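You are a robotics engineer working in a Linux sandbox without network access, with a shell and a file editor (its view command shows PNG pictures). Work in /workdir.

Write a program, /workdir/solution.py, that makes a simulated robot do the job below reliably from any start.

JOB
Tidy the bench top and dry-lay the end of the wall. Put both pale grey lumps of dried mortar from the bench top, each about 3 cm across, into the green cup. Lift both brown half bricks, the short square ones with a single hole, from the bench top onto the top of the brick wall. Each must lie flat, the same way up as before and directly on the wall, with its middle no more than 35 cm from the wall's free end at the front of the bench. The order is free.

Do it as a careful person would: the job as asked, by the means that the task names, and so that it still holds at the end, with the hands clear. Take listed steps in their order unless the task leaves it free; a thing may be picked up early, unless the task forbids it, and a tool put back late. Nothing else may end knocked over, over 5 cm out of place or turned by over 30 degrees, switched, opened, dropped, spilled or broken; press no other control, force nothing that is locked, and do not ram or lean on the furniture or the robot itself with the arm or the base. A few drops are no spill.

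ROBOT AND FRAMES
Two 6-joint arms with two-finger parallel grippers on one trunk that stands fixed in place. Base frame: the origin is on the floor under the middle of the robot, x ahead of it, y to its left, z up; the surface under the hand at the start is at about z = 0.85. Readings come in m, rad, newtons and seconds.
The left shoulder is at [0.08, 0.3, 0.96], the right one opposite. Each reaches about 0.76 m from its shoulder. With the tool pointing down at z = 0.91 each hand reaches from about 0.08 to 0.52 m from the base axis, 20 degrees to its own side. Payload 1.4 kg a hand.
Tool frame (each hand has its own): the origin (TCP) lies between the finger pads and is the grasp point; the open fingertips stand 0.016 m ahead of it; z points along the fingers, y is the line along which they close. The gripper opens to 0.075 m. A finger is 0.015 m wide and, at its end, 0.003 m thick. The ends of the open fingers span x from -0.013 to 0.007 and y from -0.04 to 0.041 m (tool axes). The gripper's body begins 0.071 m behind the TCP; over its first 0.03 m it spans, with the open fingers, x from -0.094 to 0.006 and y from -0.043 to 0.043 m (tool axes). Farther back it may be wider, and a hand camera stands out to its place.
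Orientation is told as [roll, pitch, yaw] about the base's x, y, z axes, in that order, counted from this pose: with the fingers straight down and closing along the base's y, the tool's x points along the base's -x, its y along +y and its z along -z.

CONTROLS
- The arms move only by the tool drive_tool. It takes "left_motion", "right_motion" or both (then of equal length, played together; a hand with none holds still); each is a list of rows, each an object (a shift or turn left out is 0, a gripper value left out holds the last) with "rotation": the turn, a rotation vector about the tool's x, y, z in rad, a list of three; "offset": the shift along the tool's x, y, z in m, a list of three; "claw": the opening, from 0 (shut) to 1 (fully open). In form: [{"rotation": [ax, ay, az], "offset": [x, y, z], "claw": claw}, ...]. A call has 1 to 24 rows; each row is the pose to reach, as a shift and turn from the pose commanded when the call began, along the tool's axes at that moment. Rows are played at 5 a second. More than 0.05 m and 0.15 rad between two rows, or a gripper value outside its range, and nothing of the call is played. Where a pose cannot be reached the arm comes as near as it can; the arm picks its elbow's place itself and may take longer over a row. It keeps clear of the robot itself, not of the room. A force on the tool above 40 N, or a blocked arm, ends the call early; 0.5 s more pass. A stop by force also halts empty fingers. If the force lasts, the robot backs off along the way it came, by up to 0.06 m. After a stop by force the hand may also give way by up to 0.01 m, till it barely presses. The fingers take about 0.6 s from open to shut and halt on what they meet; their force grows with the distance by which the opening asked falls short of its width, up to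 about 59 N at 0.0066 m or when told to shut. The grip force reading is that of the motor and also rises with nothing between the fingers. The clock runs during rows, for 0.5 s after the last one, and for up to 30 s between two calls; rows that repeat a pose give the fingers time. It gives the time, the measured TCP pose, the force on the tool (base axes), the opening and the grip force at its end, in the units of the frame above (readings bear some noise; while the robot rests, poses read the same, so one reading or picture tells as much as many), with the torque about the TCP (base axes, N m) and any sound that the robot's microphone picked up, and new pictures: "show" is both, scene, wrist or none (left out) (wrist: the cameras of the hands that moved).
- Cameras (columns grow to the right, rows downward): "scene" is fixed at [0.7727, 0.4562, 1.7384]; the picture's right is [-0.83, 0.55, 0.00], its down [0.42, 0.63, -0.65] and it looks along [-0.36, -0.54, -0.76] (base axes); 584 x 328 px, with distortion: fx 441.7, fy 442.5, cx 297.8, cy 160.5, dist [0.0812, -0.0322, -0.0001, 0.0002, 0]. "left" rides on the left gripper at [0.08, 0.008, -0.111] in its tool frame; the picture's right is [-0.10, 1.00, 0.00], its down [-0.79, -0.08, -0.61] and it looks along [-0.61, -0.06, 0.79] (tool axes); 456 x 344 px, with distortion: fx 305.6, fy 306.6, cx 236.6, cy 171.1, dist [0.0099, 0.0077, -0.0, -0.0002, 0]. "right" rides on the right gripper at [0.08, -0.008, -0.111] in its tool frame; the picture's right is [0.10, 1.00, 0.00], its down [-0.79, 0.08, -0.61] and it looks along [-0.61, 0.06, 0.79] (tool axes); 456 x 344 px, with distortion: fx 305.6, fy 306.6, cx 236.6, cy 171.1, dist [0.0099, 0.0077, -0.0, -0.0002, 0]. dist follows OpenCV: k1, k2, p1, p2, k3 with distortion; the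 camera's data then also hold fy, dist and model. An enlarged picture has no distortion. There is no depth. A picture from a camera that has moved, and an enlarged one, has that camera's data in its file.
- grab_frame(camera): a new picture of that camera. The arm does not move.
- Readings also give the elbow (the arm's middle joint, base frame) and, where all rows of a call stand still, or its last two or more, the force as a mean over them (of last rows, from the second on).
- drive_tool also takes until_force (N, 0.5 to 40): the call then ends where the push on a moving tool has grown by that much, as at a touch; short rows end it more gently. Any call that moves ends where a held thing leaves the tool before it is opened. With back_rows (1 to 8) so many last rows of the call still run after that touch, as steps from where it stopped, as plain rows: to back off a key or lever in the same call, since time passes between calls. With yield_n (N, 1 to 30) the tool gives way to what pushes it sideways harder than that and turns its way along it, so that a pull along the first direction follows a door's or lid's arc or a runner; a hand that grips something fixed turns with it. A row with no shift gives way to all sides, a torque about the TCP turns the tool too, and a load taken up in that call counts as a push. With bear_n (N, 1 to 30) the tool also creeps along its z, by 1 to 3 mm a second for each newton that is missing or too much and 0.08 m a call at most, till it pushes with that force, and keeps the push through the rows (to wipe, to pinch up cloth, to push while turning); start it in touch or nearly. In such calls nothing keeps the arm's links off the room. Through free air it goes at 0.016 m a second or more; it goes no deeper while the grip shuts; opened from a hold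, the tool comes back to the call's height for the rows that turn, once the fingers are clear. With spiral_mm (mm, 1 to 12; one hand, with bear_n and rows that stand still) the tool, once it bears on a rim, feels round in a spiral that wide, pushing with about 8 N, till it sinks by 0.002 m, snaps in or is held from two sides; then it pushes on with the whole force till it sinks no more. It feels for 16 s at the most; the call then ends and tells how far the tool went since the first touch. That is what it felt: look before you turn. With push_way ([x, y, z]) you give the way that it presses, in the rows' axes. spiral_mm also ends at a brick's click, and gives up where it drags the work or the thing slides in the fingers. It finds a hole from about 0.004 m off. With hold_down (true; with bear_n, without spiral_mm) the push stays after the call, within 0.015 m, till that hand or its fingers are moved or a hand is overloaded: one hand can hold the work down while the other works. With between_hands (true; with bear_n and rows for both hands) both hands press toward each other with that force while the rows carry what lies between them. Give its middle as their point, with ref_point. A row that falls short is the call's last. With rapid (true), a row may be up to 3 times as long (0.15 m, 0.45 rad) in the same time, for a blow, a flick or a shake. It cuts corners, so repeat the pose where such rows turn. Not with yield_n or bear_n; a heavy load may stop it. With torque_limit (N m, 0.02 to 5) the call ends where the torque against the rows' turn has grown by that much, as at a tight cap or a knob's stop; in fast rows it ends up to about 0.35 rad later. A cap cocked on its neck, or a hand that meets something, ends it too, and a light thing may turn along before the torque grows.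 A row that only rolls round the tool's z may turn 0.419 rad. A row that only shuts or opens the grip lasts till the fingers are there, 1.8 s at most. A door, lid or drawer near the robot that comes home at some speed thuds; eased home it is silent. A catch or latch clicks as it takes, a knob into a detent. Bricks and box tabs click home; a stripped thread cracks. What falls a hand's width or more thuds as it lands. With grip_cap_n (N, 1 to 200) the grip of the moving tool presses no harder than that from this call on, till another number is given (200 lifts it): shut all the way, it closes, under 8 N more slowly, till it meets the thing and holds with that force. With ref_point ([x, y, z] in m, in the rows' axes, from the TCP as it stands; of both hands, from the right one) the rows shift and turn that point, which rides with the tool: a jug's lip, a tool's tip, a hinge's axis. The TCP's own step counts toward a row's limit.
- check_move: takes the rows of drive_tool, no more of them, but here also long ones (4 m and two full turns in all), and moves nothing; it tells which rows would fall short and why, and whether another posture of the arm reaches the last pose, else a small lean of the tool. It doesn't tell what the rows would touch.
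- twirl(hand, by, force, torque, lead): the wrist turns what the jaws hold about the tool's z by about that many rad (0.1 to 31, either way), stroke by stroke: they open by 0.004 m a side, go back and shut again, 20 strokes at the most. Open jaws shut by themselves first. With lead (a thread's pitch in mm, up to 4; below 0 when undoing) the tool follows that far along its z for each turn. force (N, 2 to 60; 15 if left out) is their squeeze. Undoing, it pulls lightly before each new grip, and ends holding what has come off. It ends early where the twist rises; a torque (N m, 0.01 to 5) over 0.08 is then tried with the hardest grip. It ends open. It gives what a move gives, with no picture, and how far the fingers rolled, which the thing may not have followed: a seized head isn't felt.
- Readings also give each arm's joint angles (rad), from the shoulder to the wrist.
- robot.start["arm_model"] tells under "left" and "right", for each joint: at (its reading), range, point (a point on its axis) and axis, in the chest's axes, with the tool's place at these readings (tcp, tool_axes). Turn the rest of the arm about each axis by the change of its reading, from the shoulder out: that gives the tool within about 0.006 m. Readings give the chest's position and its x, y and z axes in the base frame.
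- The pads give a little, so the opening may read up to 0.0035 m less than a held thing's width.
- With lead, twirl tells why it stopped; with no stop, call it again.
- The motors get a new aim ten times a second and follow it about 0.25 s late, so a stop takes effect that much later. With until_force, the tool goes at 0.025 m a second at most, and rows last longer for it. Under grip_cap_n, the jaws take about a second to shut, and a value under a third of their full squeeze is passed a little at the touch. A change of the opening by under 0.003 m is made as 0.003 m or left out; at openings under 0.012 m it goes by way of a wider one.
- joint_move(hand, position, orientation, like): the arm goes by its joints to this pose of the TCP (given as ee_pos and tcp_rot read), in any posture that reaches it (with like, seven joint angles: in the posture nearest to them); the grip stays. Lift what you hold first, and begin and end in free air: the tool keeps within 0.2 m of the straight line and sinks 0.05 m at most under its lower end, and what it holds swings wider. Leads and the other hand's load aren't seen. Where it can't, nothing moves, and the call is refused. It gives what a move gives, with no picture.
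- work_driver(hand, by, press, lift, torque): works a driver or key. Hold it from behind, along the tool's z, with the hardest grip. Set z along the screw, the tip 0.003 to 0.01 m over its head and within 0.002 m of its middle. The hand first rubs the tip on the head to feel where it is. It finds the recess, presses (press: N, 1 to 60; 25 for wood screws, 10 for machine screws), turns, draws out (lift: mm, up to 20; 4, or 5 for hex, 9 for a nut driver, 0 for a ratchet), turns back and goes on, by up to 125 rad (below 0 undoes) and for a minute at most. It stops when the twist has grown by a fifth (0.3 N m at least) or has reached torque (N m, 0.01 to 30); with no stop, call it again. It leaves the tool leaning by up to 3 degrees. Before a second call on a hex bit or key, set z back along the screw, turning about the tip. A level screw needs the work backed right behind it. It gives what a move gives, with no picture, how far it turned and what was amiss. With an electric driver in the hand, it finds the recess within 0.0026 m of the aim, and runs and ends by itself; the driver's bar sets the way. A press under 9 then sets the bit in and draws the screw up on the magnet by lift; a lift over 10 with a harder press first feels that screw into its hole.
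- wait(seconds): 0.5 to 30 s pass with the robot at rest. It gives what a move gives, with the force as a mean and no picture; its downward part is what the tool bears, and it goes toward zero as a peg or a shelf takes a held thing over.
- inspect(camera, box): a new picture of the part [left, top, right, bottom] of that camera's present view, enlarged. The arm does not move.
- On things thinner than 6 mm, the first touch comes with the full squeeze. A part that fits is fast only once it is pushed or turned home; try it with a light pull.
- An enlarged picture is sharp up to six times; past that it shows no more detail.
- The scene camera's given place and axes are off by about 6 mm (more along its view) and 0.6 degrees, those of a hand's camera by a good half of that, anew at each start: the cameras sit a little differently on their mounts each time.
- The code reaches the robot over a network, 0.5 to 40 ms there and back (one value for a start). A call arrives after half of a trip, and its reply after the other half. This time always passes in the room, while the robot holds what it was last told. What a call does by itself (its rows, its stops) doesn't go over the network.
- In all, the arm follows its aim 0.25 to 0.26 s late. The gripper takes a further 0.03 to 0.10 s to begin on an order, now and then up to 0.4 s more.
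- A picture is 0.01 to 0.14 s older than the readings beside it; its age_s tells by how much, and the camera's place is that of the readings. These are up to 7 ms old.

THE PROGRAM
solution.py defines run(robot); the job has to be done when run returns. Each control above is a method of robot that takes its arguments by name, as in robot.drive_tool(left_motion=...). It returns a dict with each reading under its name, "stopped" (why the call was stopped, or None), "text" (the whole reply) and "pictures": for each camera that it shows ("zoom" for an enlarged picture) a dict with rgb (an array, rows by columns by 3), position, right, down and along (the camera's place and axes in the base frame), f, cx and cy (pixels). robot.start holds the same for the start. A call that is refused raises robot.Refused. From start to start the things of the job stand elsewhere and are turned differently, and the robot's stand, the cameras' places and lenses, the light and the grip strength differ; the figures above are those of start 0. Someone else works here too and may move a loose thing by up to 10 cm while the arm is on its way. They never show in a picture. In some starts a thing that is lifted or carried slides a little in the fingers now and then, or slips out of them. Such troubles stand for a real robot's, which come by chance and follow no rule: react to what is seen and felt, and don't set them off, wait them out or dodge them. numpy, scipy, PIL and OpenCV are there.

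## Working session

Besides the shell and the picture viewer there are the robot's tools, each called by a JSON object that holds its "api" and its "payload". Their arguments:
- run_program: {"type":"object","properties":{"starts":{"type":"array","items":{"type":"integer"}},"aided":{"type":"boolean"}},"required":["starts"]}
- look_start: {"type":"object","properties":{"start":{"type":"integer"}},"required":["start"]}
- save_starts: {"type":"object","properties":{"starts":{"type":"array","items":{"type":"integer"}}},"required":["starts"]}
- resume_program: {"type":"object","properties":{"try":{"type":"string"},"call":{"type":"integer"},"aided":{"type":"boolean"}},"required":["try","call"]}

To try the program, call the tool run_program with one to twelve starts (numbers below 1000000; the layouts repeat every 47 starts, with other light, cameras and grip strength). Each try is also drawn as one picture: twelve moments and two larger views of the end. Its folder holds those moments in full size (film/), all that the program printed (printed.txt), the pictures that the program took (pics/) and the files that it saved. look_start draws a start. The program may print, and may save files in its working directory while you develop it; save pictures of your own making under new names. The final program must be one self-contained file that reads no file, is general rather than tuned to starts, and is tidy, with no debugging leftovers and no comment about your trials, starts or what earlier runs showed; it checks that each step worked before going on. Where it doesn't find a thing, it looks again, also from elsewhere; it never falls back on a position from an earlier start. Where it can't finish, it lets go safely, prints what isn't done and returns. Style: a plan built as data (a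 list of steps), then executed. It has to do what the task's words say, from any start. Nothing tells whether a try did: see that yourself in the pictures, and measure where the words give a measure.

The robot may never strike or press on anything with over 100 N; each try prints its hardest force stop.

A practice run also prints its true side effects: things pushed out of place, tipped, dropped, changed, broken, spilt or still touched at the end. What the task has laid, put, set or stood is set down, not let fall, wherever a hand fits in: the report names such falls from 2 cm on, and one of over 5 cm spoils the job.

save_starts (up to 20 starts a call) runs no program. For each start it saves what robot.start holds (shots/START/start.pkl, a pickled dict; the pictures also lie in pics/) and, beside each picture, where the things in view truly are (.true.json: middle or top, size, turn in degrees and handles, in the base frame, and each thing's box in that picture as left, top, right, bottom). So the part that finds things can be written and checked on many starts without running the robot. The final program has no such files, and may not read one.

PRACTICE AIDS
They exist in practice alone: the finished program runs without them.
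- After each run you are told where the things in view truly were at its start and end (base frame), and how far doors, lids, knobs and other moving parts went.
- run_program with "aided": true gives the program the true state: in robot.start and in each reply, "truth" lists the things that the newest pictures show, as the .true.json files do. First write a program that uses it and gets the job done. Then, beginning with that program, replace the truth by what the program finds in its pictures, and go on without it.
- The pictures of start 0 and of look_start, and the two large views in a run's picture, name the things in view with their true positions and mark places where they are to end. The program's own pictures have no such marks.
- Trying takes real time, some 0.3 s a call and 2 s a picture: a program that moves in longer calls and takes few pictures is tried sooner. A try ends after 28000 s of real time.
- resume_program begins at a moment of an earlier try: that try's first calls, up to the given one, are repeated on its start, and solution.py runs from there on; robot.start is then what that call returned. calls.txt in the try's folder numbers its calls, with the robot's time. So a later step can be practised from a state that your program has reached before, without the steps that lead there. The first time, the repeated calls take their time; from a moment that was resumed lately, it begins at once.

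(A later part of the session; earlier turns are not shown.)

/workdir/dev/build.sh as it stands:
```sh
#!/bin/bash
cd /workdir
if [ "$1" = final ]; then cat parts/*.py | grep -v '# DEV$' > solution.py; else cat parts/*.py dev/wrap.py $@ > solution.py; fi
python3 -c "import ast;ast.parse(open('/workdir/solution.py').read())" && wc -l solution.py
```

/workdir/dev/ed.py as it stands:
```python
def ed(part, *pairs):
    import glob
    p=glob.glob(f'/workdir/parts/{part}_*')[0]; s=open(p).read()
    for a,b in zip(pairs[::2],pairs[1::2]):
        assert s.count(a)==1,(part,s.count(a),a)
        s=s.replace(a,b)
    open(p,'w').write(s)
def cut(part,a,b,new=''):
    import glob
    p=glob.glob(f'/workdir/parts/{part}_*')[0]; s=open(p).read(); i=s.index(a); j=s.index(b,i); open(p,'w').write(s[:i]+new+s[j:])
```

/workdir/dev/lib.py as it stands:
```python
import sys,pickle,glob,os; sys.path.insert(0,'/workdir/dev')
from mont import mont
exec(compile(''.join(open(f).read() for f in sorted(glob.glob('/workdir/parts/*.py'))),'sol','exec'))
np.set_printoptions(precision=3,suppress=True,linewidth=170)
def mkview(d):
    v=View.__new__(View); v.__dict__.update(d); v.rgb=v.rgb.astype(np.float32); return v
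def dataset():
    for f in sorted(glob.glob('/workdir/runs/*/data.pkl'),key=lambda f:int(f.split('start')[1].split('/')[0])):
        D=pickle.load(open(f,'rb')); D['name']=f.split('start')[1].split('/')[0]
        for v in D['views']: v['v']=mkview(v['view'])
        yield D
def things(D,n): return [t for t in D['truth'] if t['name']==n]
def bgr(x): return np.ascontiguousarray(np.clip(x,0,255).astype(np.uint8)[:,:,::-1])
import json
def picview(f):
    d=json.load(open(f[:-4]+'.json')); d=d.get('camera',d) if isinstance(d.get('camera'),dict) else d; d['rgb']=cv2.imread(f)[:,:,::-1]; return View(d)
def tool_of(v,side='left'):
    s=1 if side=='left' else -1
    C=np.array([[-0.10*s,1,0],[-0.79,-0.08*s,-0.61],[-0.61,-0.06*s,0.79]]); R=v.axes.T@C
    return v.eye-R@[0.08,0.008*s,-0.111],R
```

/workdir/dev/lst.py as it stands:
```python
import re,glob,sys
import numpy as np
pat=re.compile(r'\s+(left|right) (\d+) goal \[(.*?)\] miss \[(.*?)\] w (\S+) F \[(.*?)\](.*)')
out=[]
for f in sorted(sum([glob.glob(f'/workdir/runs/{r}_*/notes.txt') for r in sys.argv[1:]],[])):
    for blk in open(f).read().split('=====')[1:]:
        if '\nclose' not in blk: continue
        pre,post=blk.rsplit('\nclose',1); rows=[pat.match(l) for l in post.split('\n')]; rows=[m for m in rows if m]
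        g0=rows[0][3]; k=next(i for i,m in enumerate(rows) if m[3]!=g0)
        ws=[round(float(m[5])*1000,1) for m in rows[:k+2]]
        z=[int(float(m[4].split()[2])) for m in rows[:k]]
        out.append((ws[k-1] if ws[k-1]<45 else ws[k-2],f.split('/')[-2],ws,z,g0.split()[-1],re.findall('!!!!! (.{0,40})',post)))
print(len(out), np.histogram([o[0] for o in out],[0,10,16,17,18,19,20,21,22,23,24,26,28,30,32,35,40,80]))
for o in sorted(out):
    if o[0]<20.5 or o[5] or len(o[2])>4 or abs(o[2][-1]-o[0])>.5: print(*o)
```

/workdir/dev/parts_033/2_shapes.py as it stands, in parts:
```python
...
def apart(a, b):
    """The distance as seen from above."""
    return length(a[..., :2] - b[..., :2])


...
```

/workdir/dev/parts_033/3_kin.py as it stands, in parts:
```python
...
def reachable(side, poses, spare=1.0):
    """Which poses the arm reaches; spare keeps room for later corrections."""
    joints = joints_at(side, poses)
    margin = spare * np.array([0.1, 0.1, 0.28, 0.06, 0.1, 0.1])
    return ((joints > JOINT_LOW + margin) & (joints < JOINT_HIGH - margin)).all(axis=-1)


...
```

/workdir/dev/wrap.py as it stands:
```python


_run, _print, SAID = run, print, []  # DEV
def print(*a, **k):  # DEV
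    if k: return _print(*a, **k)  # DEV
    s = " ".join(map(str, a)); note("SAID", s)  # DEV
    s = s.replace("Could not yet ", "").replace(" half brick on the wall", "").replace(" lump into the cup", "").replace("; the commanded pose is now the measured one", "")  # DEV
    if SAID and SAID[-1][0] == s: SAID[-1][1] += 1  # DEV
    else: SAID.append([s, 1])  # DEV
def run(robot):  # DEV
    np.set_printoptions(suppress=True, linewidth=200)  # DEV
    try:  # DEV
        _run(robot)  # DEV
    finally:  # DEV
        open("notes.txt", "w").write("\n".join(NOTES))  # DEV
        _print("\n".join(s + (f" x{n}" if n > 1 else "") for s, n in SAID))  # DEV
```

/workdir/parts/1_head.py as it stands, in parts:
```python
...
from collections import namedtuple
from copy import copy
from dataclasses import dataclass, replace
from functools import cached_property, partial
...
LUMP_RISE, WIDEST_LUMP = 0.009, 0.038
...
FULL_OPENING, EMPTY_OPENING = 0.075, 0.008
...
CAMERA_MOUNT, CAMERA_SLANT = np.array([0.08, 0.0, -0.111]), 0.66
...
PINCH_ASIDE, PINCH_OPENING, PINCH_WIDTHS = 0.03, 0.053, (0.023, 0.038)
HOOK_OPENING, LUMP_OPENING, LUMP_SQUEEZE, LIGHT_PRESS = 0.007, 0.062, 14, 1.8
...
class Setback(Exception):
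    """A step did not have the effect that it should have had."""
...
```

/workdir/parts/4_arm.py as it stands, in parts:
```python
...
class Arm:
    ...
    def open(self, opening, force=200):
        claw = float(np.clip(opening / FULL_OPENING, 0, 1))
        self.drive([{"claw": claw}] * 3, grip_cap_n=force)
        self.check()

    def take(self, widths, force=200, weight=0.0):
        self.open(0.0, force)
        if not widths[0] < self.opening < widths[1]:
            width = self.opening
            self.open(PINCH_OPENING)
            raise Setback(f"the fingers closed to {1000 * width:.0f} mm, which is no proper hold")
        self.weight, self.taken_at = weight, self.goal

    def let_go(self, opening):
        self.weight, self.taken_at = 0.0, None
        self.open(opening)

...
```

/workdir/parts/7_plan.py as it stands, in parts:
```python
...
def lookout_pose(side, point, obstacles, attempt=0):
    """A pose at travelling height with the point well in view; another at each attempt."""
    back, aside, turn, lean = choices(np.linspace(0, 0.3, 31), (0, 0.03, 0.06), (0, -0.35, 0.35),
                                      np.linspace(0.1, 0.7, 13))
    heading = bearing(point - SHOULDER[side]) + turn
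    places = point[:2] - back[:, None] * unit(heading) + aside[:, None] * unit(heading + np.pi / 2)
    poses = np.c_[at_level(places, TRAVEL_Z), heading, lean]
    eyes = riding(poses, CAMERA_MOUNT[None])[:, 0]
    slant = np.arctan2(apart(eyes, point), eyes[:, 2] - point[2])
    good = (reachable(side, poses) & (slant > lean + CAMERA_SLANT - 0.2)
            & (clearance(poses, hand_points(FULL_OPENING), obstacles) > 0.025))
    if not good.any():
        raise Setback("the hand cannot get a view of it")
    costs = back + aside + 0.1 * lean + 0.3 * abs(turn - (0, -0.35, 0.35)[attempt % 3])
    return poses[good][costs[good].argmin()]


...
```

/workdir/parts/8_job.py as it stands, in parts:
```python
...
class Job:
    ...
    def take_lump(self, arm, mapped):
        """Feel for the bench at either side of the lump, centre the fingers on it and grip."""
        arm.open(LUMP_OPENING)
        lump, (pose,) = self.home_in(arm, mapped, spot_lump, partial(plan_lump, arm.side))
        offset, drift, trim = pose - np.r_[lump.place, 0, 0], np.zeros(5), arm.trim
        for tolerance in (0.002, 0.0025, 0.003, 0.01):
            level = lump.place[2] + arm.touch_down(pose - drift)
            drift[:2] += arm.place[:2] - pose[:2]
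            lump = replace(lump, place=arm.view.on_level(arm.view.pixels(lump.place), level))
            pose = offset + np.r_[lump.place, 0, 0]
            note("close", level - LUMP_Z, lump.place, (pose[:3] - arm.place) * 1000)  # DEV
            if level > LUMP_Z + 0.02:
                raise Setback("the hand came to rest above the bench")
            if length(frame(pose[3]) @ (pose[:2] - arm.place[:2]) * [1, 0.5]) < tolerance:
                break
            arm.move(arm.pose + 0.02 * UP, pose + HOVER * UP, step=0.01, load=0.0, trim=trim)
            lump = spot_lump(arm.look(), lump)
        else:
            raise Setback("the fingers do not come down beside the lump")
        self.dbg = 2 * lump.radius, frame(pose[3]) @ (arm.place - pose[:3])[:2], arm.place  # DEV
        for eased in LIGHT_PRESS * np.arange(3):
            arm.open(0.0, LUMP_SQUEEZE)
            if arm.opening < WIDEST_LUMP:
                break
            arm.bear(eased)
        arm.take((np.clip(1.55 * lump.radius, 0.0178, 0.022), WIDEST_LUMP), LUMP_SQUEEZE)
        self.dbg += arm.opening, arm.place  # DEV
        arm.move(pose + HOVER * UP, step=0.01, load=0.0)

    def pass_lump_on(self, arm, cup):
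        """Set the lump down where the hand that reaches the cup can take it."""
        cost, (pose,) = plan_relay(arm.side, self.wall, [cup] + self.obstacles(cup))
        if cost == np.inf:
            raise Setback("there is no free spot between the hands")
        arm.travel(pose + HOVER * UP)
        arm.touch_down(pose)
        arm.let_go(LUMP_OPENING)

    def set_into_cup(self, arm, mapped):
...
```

View /workdir/runs/036_start147/film.png

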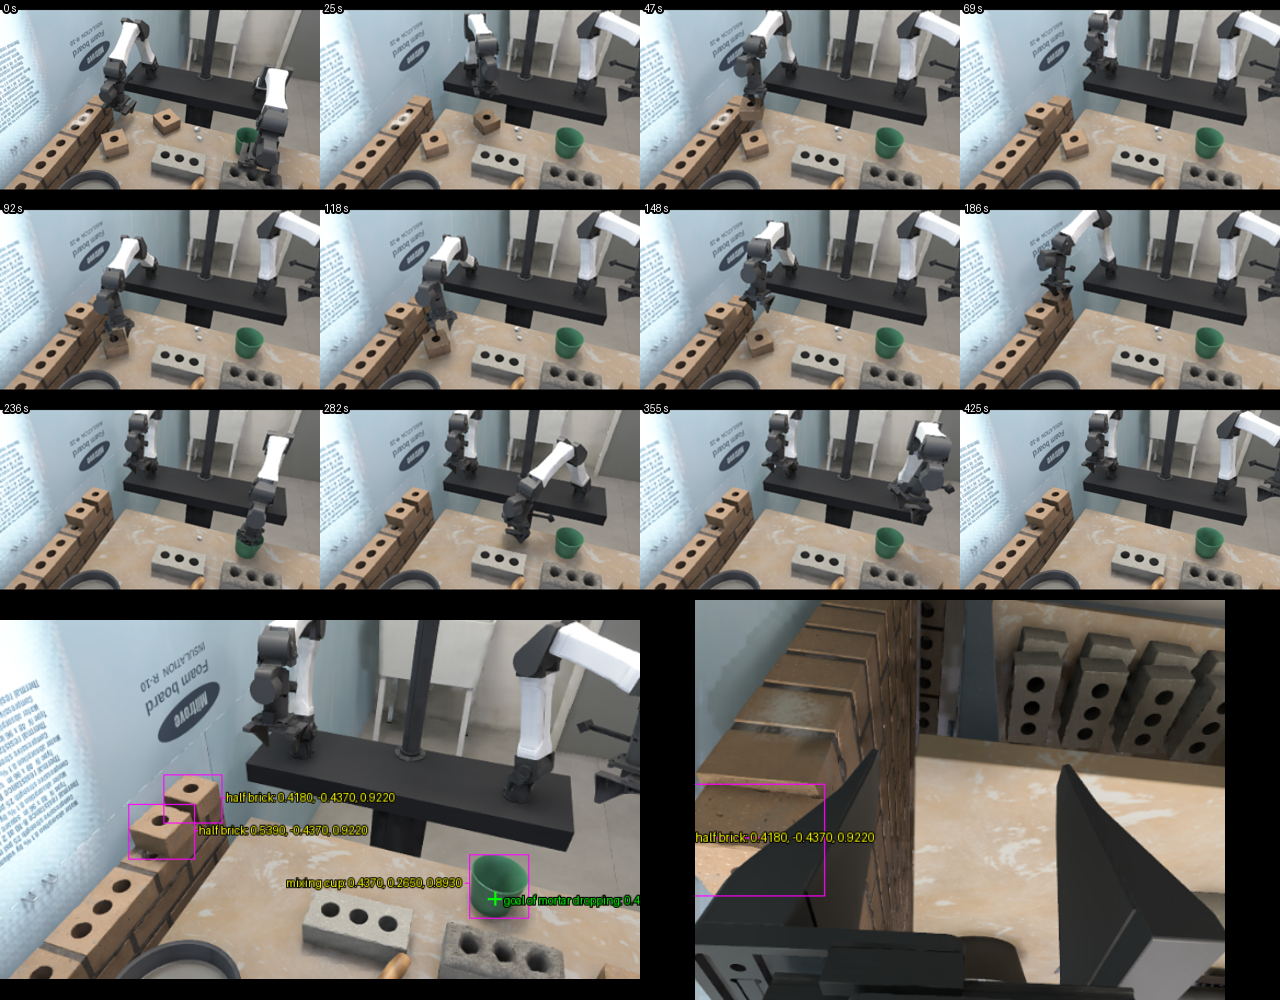

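```bash
cd /workdir && sed -n 255,275p runs/036_start147/notes.txt | cut -c1-220; n=$(head -254 runs/036_start147/notes.txt | grep -c " goal "); grep drive_tool runs/036_start147/calls.txt | sed -n $((n-4)),${n}p; python3 dev/lst.py 027 030 031 033 036; grep -h "stopped in row 1 (left" runs/0[23]*/notes.txt | grep goal | cut -c1-130
```

```text
===== put the other lump into the cup
survey {'bricks': [], 'lumps': [], 'cups': [[0.434, 0.264, 0.935]], 'blocks': [[0.608, 0.056, 0.907], [0.611, 0.001, 0.907], [0.599, 0.257, 0.925], [0.597, 0.313, 0.925]]}
    right 3 goal [ 0.24 -0.28  1.    0.1   0.2 ] miss [ 1.  1.  0. -2. -1.] w 0.0749 F [-0.1, 0.5, -0.2]  
    right 10 goal [ 0.3  -0.15  1.1   0.4   0.3 ] miss [-1.  0.  1. -4.  4.] w 0.0749 F [-2.5, -2.8, -3.1]  
look []
mount [ 0.0001 -0.0004  0.0024] 7.6759
    right 10 goal [ 0.24 -0.28  1.    0.1   0.2 ] miss [ 2.  3.  2. -1. -1.] w 0.0749 F [0.5, 0.7, 1.0]  
survey {'bricks': [], 'lumps': [], 'cups': [[0.434, 0.264, 0.935]], 'blocks': [[0.608, 0.056, 0.907], [0.611, 0.001, 0.907], [0.599, 0.257, 0.925], [0.597, 0.313, 0.925]]}
    left 3 goal [0.17 0.47 1.   1.   0.2 ] miss [-2. -1. -1.  0. -3.] w 0.0746 F [-0.6, -0.4, -1.1]  
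    left 19 goal [ 0.3   0.15  1.1  -0.3   0.3 ] miss [ 1.  1. -1.  9. 11.] w 0.0746 F [-2.8, 1.7, -3.1]  
look []
mount [-0.0006  0.0004  0.0043] 3.3643
    left 19 goal [0.17 0.47 1.   1.   0.2 ] miss [-3.  0.  2.  0.  9.] w 0.0746 F [-0.1, -1.3, 1.0]  
survey {'bricks': [], 'lumps': [], 'cups': [[0.434, 0.264, 0.935]], 'blocks': [[0.608, 0.056, 0.907], [0.611, 0.001, 0.907], [0.599, 0.257, 0.925], [0.597, 0.313, 0.925]]}
    right 3 goal [ 0.24 -0.28  1.    0.1   0.2 ] miss [ 1.  0.  1. -1. -3.] w 0.0749 F [0.9, 0.1, 2.0]  
    right 10 goal [ 0.3  -0.38  1.1  -0.1   0.3 ] miss [-0.  1. -1.  4. -2.] w 0.0749 F [-2.0, 1.7, -3.4]  
look []
mount [ 0.0001 -0.0004  0.0024] 8.3112
    right 10 goal [ 0.24 -0.28  1.    0.1   0.2 ] miss [ 1.  0.  1. -6. -6.] w 0.0749 F [1.6, -0.9, 2.3]  
survey {'bricks': [], 'lumps': [], 'cups': [[0.434, 0.264, 0.935]], 'blocks': [[0.608, 0.056, 0.907], [0.611, 0.001, 0.907], [0.599, 0.257, 0.925], [0.597, 0.313, 0.925]]}
    left 3 goal [0.17 0.47 1.   1.   0.2 ] miss [-2. -0.  1. -4.  4.] w 0.0746 F [-0.2, -0.7, -0.2]  
204 286.3 s drive_tool
205 288.4 s drive_tool
206 292.3 s drive_tool
208 299.2 s drive_tool
209 301.6 s drive_tool
120 (array([ 0,  0,  1,  0, 19, 13,  4, 11,  4, 17, 35, 13,  3,  0,  0,  0,  0]), array([ 0, 10, 16, 17, 18, 19, 20, 21, 22, 23, 24, 26, 28, 30, 32, 35, 40,
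       80]))
16.8 031_start111 [51.3, 43.2, 41.8, 17.4, 16.8, 16.8, 16.8, 0.0] [1, 2, 2, 5, 5, 5] 0.304 ['stopped in row 22 (left hand): the held ']
18.0 030_start100 [18.0, 18.0, 52.9, 53.0, 53.0] [1, 1, 1] 0.307 ['the fingers closed to 18 mm, which is no']
18.0 036_start147 [18.0, 18.0, 18.0] [1] 0.302 ['stopped in row 1 (left hand): the held t']
18.2 033_start122 [18.2, 18.2, 18.2, 18.2] [-1, -1] 0.41 []
18.2 036_start115 [18.2, 18.2, 18.2, 18.2] [0, 0] 0.309 []
18.3 036_start151 [18.3, 18.3, 18.3, 18.3] [1, 1] 0.4 []
18.4 027_start19 [18.4, 18.4, 18.4, 18.4] [-1, -1] 0.323 []
18.4 036_start144 [18.4, 18.4, 18.4, 18.4] [2, 2] 0.353 []
18.5 027_start70 [18.5, 18.5, 18.5, 18.5] [0, 0] 0.323 []
18.5 031_start104 [18.5, 18.5, 18.5, 18.5] [1, 1] 0.405 []
18.6 030_start99 [18.6, 18.6, 18.4, 18.4] [1, 1] 0.45 []
18.6 031_start114 [18.6, 18.6, 18.6, 18.6] [0, 0] 0.592 []
18.6 033_start115 [18.6, 18.6, 18.6, 18.6] [1, 1] 0.304 []
18.6 033_start121 [18.6, 18.6, 18.6, 18.6] [0, 0] 0.19 []
18.8 030_start100 [18.8, 18.8, 18.8, 18.3] [0, 0] 0.311 []
18.9 027_start67 [18.9, 18.9, 18.9, 18.9] [0, 0] 0.614 []
18.9 030_start95 [18.9, 18.9, 18.9, 18.9] [0, 0] 0.304 []
18.9 031_start94 [18.9, 18.9, 18.9, 18.9] [0, 0] 0.407 []
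18.9 033_start122 [18.9, 18.9, 52.9, 52.9, 52.9] [0, 0, 0] 0.408 ['the fingers closed to 19 mm, which is no']
18.9 036_start146 [18.9, 18.9, 18.9, 18.9] [0, 0] 0.466 []
19.0 033_start123 [19.0, 19.0, 19.0, 19.0] [1, 1] 0.297 []
19.0 036_start120 [19.0, 19.0, 53.0, 53.0, 53.0] [1, 1, 1] 0.452 ['the fingers closed to 19 mm, which is no']
19.0 036_start152 [19.0, 19.0, 19.0, 19.0] [1, 1] 0.307 []
19.1 027_start65 [19.1, 19.1, 18.7, 18.7] [0, 0] 0.356 []
19.2 030_start76 [19.2, 19.2, 19.2, 19.2] [1, 1] 0.311 []
19.2 033_start143 [19.2, 19.2, 19.2, 19.2] [1, 1] 0.653 []
19.3 027_start74 [19.3, 19.3, 19.3, 19.3] [0, 0] 0.192 []
19.4 027_start71 [19.4, 19.4, 19.4, 19.4] [0, 0] 0.41 []
19.4 036_start150 [19.4, 19.4, 19.4, 19.4] [1, 1] 0.307 []
19.5 033_start118 [19.5, 19.5, 19.2, 19.2] [-1, -1] 0.412 []
19.6 031_start112 [19.6, 19.6, 19.6, 19.6] [0, 0] 0.36 []
19.7 031_start106 [19.7, 19.7, 19.7, 19.7] [0, 0] 0.598 []
19.9 031_start105 [19.9, 19.9, 19.9, 19.5] [0, 1] 0.311 []
20.0 027_start68 [20.0, 20.0, 20.0, 20.0] [0, 0] 0.316 []
20.0 030_start103 [20.0, 20.0, 19.6, 19.6] [1, 1] 0.31 []
20.1 031_start113 [20.1, 20.1, 19.2, 18.3] [0, 0] 0.313 []
22.0 036_start121 [22.0, 22.0, 22.0, 21.3] [0, 0] 0.206 []
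23.5 030_start75 [23.5, 23.5, 23.5, 22.8] [-1, -1] 0.309 []
23.8 030_start102 [23.8, 23.8, 23.6, 20.7] [0, 0] 0.621 []
23.9 031_start107 [23.9, 23.9, 22.4, 22.0] [1, 1] 0.567 []
24.1 027_start19 [24.2, 24.1, 24.1, 23.2] [0, 0] 0.304 []
26.0 036_start120 [26.0, 26.0, 12.5, 0.0] [0, 0] 0.562 ['stopped in row 6 (left hand): the held t']
26.9 027_start70 [26.9, 26.9, 25.2, 25.2] [1, 1] 0.318 []
26.9 030_start99 [26.9, 26.9, 25.8, 25.8] [1, 1] 0.36 []
27.6 033_start119 [27.6, 27.6, 23.7, 23.7] [0, 0] 0.504 []
28.4 033_start141 [28.4, 28.4, 28.2, 27.4] [1, 1] 0.693 []
28.8 030_start94 [28.8, 28.8, 28.2, 28.2] [0, 0] 0.703 []
28.8 031_start94 [28.8, 28.8, 28.2, 27.8] [1, 1] 0.702 []
    left 3 goal [ 0.5118  0.1526  0.8636 -0.278   0.339 ] miss [-3. -3.  0.  2. -6.] w 0.0 F [0.2, 0.3, -0.8] stopped in row 1 (le
    left 3 goal [0.4373 0.0936 0.8625 0.002  0.771 ] miss [ 3. -2.  3.  1. 18.] w 0.0 F [-3.0, 3.3, -0.9] stopped in row 1 (left h
    left 3 goal [ 0.4548 -0.0343  0.8729 -0.276   0.765 ] miss [-4. -1. -0. -3. -8.] w 0.0 F [2.5, -0.7, 0.5] stopped in row 1 (le
    left 3 goal [ 0.4352  0.0682  0.8691 -1.051   0.302 ] miss [-2.  1.  1.  5. -4.] w 0.018 F [-0.9, 1.5, -0.6] stopped in row 1 
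```

```bash
cd /workdir && cat > dev/exp_peek.py <<'E'
def _run(robot):
    print(robot.start["text"][:900])
    r = robot.wait(seconds=1.0); print(r["left_grip_width"], r["left_grasp_force"])
    r = robot.grab_frame(camera="left")
    print([(t["name"], t.get("centre"), t.get("size"), t.get("yaw"), t.get("tilt")) for t in r["truth"] if t["name"] == "mortar dropping"])
E
dev/build.sh dev/exp_peek.py
```

```text
1454 solution.py
```

{"api": "resume_program", "payload": {"try": "036_start147", "call": 206, "aided": true}}

```text
start 147: the program ran to its end; ended at 294 s after 2 calls; force stops 0; side effects: mortar dropping is still touched; picture: runs/037_start147/film.png
truly, at the start (base frame, m): mortar dropping middle [0.388, 0.053, 0.86], turned -36.0 degrees; mixing cup middle [0.437, 0.265, 0.893], turned 113.0 degrees; mortar dropping middle [0.439, 0.074, 0.858], turned -111.0 degrees; half brick middle [0.604, -0.245, 0.878], turned 131.0 degrees; brick wall top top [0.55, -0.441, 0.894], turned -90.0 degrees; half brick middle [0.411, -0.086, 0.878], turned 52.0 degrees; mortared block middle [0.608, 0.285, 0.887], turned -88.0 degrees; face brick middle [0.608, 0.54, 0.878], turned -94.0 degrees; concrete block middle [0.608, 0.03, 0.878], turned -87.0 degrees; brick trowel middle [0.819, 0.066, 0.883], turned -22.0 degrees
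truly, at the end (base frame, m): mixing cup middle [0.437, 0.265, 0.893], turned 113.0 degrees; mortar dropping middle [0.434, 0.077, 0.858], turned -80.0 degrees; half brick middle [0.418, -0.437, 0.922], turned 87.0 degrees; half brick middle [0.539, -0.437, 0.922], turned -3.0 degrees; concrete block middle [0.608, 0.03, 0.878], turned -87.0 degrees; mortared block middle [0.608, 0.285, 0.887], turned -88.0 degrees; brick trowel middle [0.819, 0.066, 0.883], turned -22.0 degrees
time_s: 292.3
left_ee_pos: [0.4333, 0.0693, 0.8697]
left_tcp_rot: [-0.009, -0.299, -1.046]
left_wrist_force: [-0.5, 0.7, -0.8]
left_mean force: [-2.46, 1.42, 1.51]
left_ft_torque: [0.04, 0.0, 0.02]
left_grip_width: 0.018
left_grasp_force: 15.2
left_joint angles: [0.545, 0.606, 0.0, 1.461, 0.815, 1.422, -0.483]
left_elbow: [0.2059, 0.2119, 1.1771]
right_ee_pos: [0.2412, -0.2794, 1.0003]
right_tcp_rot: [0.007, -0.199, 0.1]
right_wrist_force: [-1.0, 0.6, -0.7]
right_mean force: [0.95, -0.24, 0.17]
right_ft_torque: [0.0, 0.03, 0.01]
right_grip_width: 0.0528
right_grasp_force: 0.0
right_joint angles: [0.106, -0.354, 0.0, 2.019, 1.278, 1.566, 0.007]
right_elbow: [-0.011, -0.3079, 1.208]
left joints allow a turn about the tool's z of: [1.571, -2.618]
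chest position: [0.0, -0.0001, 0.9601]
chest axes: [[1.0, 0.0, 0.0], [0.0, 1.0, 0.0], [0.0, 0.0, 1.0]]
stopped in row 1 (left hand): the held thin
0.018 15.1
[('mortar dropping', [0.434, 0.267, 0.864], [0.034, 0.026, 0.02], -35.0, 0), ('mortar dropping', [0.434, 0.077, 0.858], [0.027, 0.021, 0.016], -80.0, 1)]
```

```bash
cd /workdir/dev && python3 - <<'E'
from ed import *
ed(1,'from copy import copy\n','from contextlib import suppress\nfrom copy import copy\n')
cut(4,'    def take(self','    def let_go','''    def shut(self, force):
        """Close the fingers; a thing that turns between them may end the call, yet stay held."""
        with suppress(Setback):
            self.open(0.0, force)
        self.taken_at = self.goal if self.opening > EMPTY_OPENING else None
        return self.opening

    def take(self, widths, force=200, weight=0.0):
        width = self.shut(force)
        if not widths[0] < width < widths[1]:
            self.let_go(PINCH_OPENING)
            raise Setback(f"the fingers closed to {1000 * width:.0f} mm, which is no proper hold")
        self.weight = weight

''')
ed(8,'''            arm.open(0.0, LUMP_SQUEEZE)
            if arm.opening < WIDEST_LUMP:
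''','''            if arm.shut(LUMP_SQUEEZE) < WIDEST_LUMP:
''','''            arm.open(0.0, LUMP_SQUEEZE)
            width = arm.opening
            if width < EMPTY_OPENING:''','''            width = arm.shut(LUMP_SQUEEZE)
            if width < EMPTY_OPENING:''',
'''        arm.open(LUMP_OPENING)
        if apart(spot_cup''','''        arm.let_go(LUMP_OPENING)
        if apart(spot_cup''')
E
cd ..; dev/build.sh; grep -B3 "!!!!!" runs/036_start115/notes.txt | grep "spotted\|!!!"; grep survey runs/036_start115/notes.txt | cut -c1-80; grep -B3 "!!!!!" runs/036_start144/notes.txt | grep "spotted\|!!!"; grep survey runs/036_start144/notes.txt | cut -c1-180;  grep "survey\|spotted\|!!!" runs/036_start150/notes.txt | cut -c1-100
```

```text
1454 solution.py
spotted [ 0.5104 -0.022   0.9251] 0.192 mapped [ 0.5173 -0.0604  0.907 ]
!!!!! it is no longer where it was mapped
!!!!! the hand's camera does not show the half brick
!!!!! the hand's camera does not show the half brick
spotted [ 0.4499 -0.062   0.9196] 0.1745 mapped [ 0.4556 -0.0993  0.907 ]
!!!!! it is no longer where it was mapped
survey {'bricks': [[0.53, -0.207, 0.907], [0.517, -0.06, 0.907]], 'lumps': [[0.4
survey {'bricks': [[0.517, -0.06, 0.907]], 'lumps': [[0.436, 0.076, 0.859], [0.3
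survey {'bricks': [[0.517, -0.06, 0.907]], 'lumps': [[0.436, 0.076, 0.859], [0.3
survey {'bricks': [[0.517, -0.06, 0.907]], 'lumps': [[0.436, 0.076, 0.859], [0.3
survey {'bricks': [[0.517, -0.06, 0.907]], 'lumps': [[0.436, 0.076, 0.859], [0.3
survey {'bricks': [[0.517, -0.06, 0.907]], 'lumps': [[0.436, 0.076, 0.859], [0.3
survey {'bricks': [[0.517, -0.06, 0.907]], 'lumps': [[0.436, 0.076, 0.859], [0.3
survey {'bricks': [[0.517, -0.06, 0.907]], 'lumps': [[0.436, 0.076, 0.859], [0.3
survey {'bricks': [[0.517, -0.06, 0.907]], 'lumps': [[0.436, 0.076, 0.859], [0.3
survey {'bricks': [[0.517, -0.06, 0.907]], 'lumps': [[0.436, 0.076, 0.859], [0.3
survey {'bricks': [[0.517, -0.06, 0.907]], 'lumps': [[0.436, 0.076, 0.859], [0.3
survey {'bricks': [[0.517, -0.06, 0.907]], 'lumps': [[0.436, 0.076, 0.859], [0.3
survey {'bricks': [[0.517, -0.06, 0.907]], 'lumps': [[0.436, 0.076, 0.859], [0.3
survey {'bricks': [[0.517, -0.06, 0.907]], 'lumps': [[0.436, 0.076, 0.859], [0.3
survey {'bricks': [[0.517, -0.06, 0.907]], 'lumps': [[0.436, 0.076, 0.859], [0.3
survey {'bricks': [[0.517, -0.06, 0.907]], 'lumps': [[0.436, 0.076, 0.859], [0.3
survey {'bricks': [[0.517, -0.06, 0.907]], 'lumps': [[0.436, 0.076, 0.859], [0.3
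survey {'bricks': [[0.456, -0.099, 0.907]], 'lumps': [[0.436, 0.076, 0.859], [0.
survey {'bricks': [[0.456, -0.099, 0.907]], 'lumps': [[0.436, 0.076, 0.859], [0.
survey {'bricks': [], 'lumps': [[0.39, 0.026, 0.859], [0.436, 0.076, 0.859]], 'c
survey {'bricks': [], 'lumps': [[0.388, 0.026, 0.859]], 'cups': [[0.477, 0.227, 
spotted [ 0.5049 -0.1114  0.902 ] 0.8727 mapped [ 0.5408 -0.1477  0.907 ]
!!!!! it is no longer where it was mapped
!!!!! stopped in row 13 (right hand): the held thing left the tool; the commanded pose is now the measured one
survey {'bricks': [[0.551, 0.013, 0.907], [0.541, -0.148, 0.907]], 'lumps': [[0.427, -0.088, 0.859]], 'cups': [[0.529, 0.285, 0.935]], 'blocks': [[0.667, 0.058, 0.907], [0.67, 0.00
survey {'bricks': [[0.551, 0.013, 0.907], [0.505, -0.109, 0.907]], 'lumps': [[0.432, -0.091, 0.859]], 'cups': [[0.529, 0.285, 0.935]], 'blocks': [[0.667, 0.058, 0.907], [0.67, 0.00
survey {'bricks': [[0.551, 0.013, 0.907], [0.526, -0.216, 0.907]], 'lumps': [[0.427, -0.088, 0.859]], 'cups': [[0.529, 0.285, 0.935]], 'blocks': [[0.667, 0.058, 0.907], [0.67, 0.00
survey {'bricks': [[0.551, 0.013, 0.907]], 'lumps': [[0.427, -0.088, 0.859]], 'cups': [[0.529, 0.285, 0.935]], 'blocks': [[0.667, 0.058, 0.907], [0.67, 0.003, 0.907], [0.673, 0.25,
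survey {'bricks': [[0.516, -0.05, 0.907]], 'lumps': [[0.427, -0.088, 0.859]], 'cups': [[0.529, 0.285, 0.935]], 'blocks': [[0.667, 0.058, 0.907], [0.67, 0.003, 0.907], [0.673, 0.25,
survey {'bricks': [], 'lumps': [[0.427, -0.088, 0.859]], 'cups': [[0.529, 0.285, 0.935]], 'blocks': [[0.667, 0.058, 0.907], [0.67, 0.003, 0.907], [0.673, 0.25, 0.925], [0.672, 0.30
survey {'bricks': [], 'lumps': [], 'cups': [[0.531, 0.284, 0.935]], 'blocks': [[0.667, 0.058, 0.907], [0.67, 0.003, 0.907], [0.673, 0.25, 0.925], [0.672, 0.305, 0.925]]}
survey {'bricks': [], 'lumps': [[0.485, 0.16, 0.859]], 'cups': [[0.531, 0.284, 0.935]], 'blocks': [[0.667, 0.058, 0.907], [0.67, 0.003, 0.907], [0.673, 0.25, 0.925], [0.672, 0.305,
survey {'bricks': [[0.558, -0.018, 0.907], [0.509, -0.183, 0.907]], 'lumps': [[0.491, 0.139, 0.859],
spotted [ 0.5079 -0.1763  0.9081] 1.2566 mapped [ 0.5093 -0.1828  0.907 ]
spotted [ 0.5059 -0.174   0.9097] 1.2566 mapped [ 0.5093 -0.1828  0.907 ]
spotted [ 0.5069 -0.1763  0.9092] 1.2566 mapped [ 0.5093 -0.1828  0.907 ]
survey {'bricks': [[0.558, -0.018, 0.907]], 'lumps': [[0.491, 0.139, 0.859], [0.606, 0.105, 0.859]],
spotted [ 0.5523 -0.0086  0.9129] 0.7505 mapped [ 0.558  -0.0183  0.907 ]
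!!!!! the hand's camera does not show the half brick
survey {'bricks': [[0.57, -0.097, 0.907]], 'lumps': [[0.491, 0.139, 0.859], [0.607, 0.105, 0.859]], 
spotted [ 0.5667 -0.0883  0.9109] 0.7854 mapped [ 0.5699 -0.0967  0.907 ]
spotted [ 0.5658 -0.0861  0.9107] 0.7854 mapped [ 0.5699 -0.0967  0.907 ]
spotted [ 0.5642 -0.0867  0.9101] 0.7854 mapped [ 0.5699 -0.0967  0.907 ]
survey {'bricks': [], 'lumps': [[0.491, 0.139, 0.859], [0.607, 0.105, 0.859]], 'cups': [[0.586, 0.25
spotted [0.4774 0.1479 0.859 ] -0.3448 mapped [0.4911 0.1388 0.859 ]
spotted [0.4806 0.1479 0.859 ] -0.3084 mapped [0.4911 0.1388 0.859 ]
spotted [0.4818 0.1463 0.859 ] -0.3842 mapped [0.4911 0.1388 0.859 ]
spotted [0.576  0.2589 0.9295] 0.0 mapped [0.5858 0.2521 0.935 ]
spotted [0.5774 0.2585 0.9309] 0.0 mapped [0.5858 0.2521 0.935 ]
spotted [0.5771 0.2583 0.932 ] 0.0 mapped [0.5858 0.2521 0.935 ]
survey {'bricks': [], 'lumps': [[0.607, 0.105, 0.859]], 'cups': [[0.586, 0.252, 0.935]], 'blocks': [
spotted [0.5915 0.116  0.859 ] -0.9884 mapped [0.6066 0.105  0.859 ]
spotted [0.5954 0.1173 0.859 ] -1.0077 mapped [0.6066 0.105  0.859 ]
spotted [0.5971 0.1144 0.859 ] -1.0487 mapped [0.6066 0.105  0.859 ]
spotted [0.5763 0.2592 0.9295] 0.0 mapped [0.5859 0.2522 0.935 ]
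spotted [0.5774 0.2584 0.9309] 0.0 mapped [0.5859 0.2522 0.935 ]
spotted [0.5774 0.2583 0.9318] 0.0 mapped [0.5859 0.2522 0.935 ]
```

```bash
cd /workdir/dev && cat mont.py; cat > fails.py <<'E'
from lib import *
import re
ims=[]
for d in sorted(sum([glob.glob(f'/workdir/runs/{r}*') for r in sys.argv[1:]],[])):
    if not os.path.exists(d+'/notes.txt'): continue
    N=open(d+'/notes.txt').read().split('\n')
    P=[p for p in sorted(glob.glob(d+'/pics/*.png')) if re.search('(left|right).png',p) and '/000_' not in p]
    k=-1
    for i,l in enumerate(N):
        if l.startswith('look'): k+=1; j=i
        if l.startswith('!!!!!') and 'does not show' in l:
            im=cv2.imread(P[k]); cv2.putText(im,P[k].split('runs/')[1],(3,15),0,.5,(0,255,255),1); ims.append(im); print(P[k],N[j-1][:70],l[-20:])
while len(ims)%4: ims.append(0*ims[0])
cv2.imwrite('m.png',np.vstack([np.hstack(ims[i:i+4]) for i in range(0,len(ims),4)])[::1,::1] if len(ims)<9 else cv2.resize(np.vstack([np.hstack(ims[i:i+4]) for i in range(0,len(ims),4)]),None,fx=.75,fy=.75,interpolation=cv2.INTER_AREA))
E
python3 fails.py 030 031 032 033 036
```

```text
import sys,cv2,numpy as np,pickle
def mont(ims,cols,out):
    h=max(i.shape[0] for i in ims); w=max(i.shape[1] for i in ims)
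    rows=(len(ims)+cols-1)//cols
    M=np.zeros((rows*h,cols*w,3),np.uint8)
    for k,i in enumerate(ims):
        M[(k//cols)*h:(k//cols)*h+i.shape[0],(k%cols)*w:(k%cols)*w+i.shape[1]]=i
    cv2.imwrite(out,M)
if __name__=='__main__':
    a,b=int(sys.argv[1]),int(sys.argv[2])
    ims=[]
    for s in range(a,b):
        d=pickle.load(open(f'shots/{s}/start.pkl','rb'))
        im=np.ascontiguousarray(np.array(d['pictures'][sys.argv[3]]['rgb'],np.uint8)[:,:,::-1])
        cv2.putText(im,str(s),(5,20),0,0.7,(0,255,255),2)
        ims.append(im)
    mont(ims,3,sys.argv[4])
/workdir/runs/030_start97/pics/075_right.png     right 2 goal [0.5321 0.0354 0.9483 0.0349 0.75  ] miss [ 0. -1. -4  show the half brick
/workdir/runs/031_start107/pics/028_right.png     right 2 goal [ 0.5762 -0.1631  0.9498  0.3142  0.7   ] miss [-1.    show the half brick
/workdir/runs/031_start111/pics/074_right.png     right 2 goal [ 0.6322 -0.1431  0.9336  0.2676  0.7   ] miss [-1.    show the half brick
/workdir/runs/033_start115/pics/071_right.png     right 15 goal [ 0.4646 -0.0946  1.      0.4698  0.3   ] miss [ 2.   show the half brick
/workdir/runs/033_start115/pics/085_right.png     right 2 goal [0.5019 0.005  0.9701 0.1396 0.6   ] miss [-0. -1. -3  show the half brick
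/workdir/runs/033_start115/pics/096_right.png     right 17 goal [ 0.4814 -0.0268  1.      0.5751  0.45  ] miss [ -1.  show the half brick
/workdir/runs/033_start115/pics/238_right.png     right 17 goal [ 0.4631 -0.0405  1.      0.5719  0.4   ] miss [-1.   show the half brick
/workdir/runs/036_start115/pics/084_right.png     right 15 goal [ 0.448  -0.0696  1.      0.1326  0.3   ] miss [-2.   show the half brick
/workdir/runs/036_start115/pics/134_right.png     right 15 goal [ 0.4702 -0.1122  1.      0.8326  0.3   ] miss [ -0.  show the half brick
/workdir/runs/036_start150/pics/076_right.png     right 2 goal [0.5214 0.0037 0.9528 0.7505 0.6   ] miss [-0. -1.  3  show the half brick
```

View /workdir/dev/m.png

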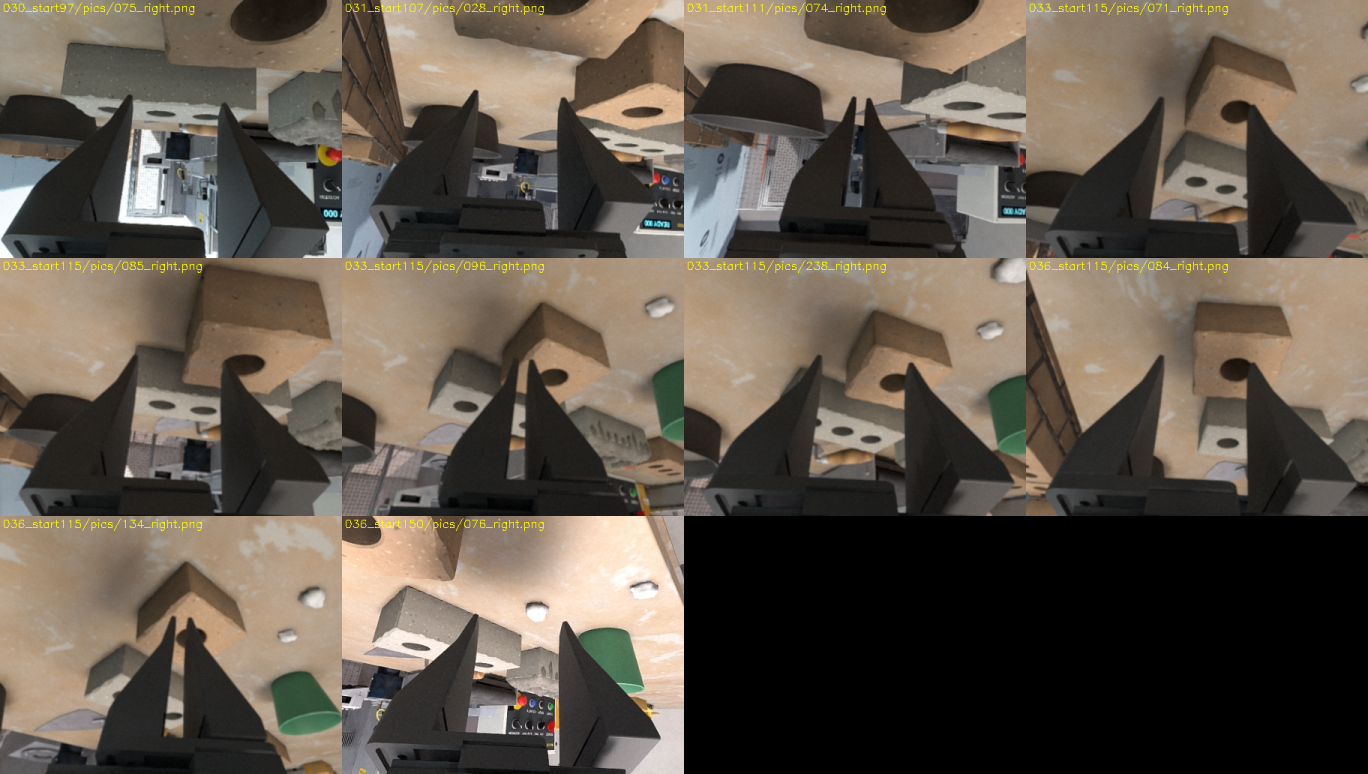

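```bash
cd /workdir/dev && python3 - <<'E'
from ed import *
ed(7,'''    good = (reachable(side, poses) & (slant > lean + CAMERA_SLANT - 0.2)
''','''    best_turn, off_centre = ((0, 0.2), (-0.35, 0.33), (0.35, 0.3), (0, 0.36))[attempt % 4]
    good = (reachable(side, poses) & (slant > lean + CAMERA_SLANT - off_centre)
''','abs(turn - (0, -0.35, 0.35)[attempt % 3])','abs(turn - best_turn)')
E
cd ..; dev/build.sh
```

```text
1455 solution.py
```

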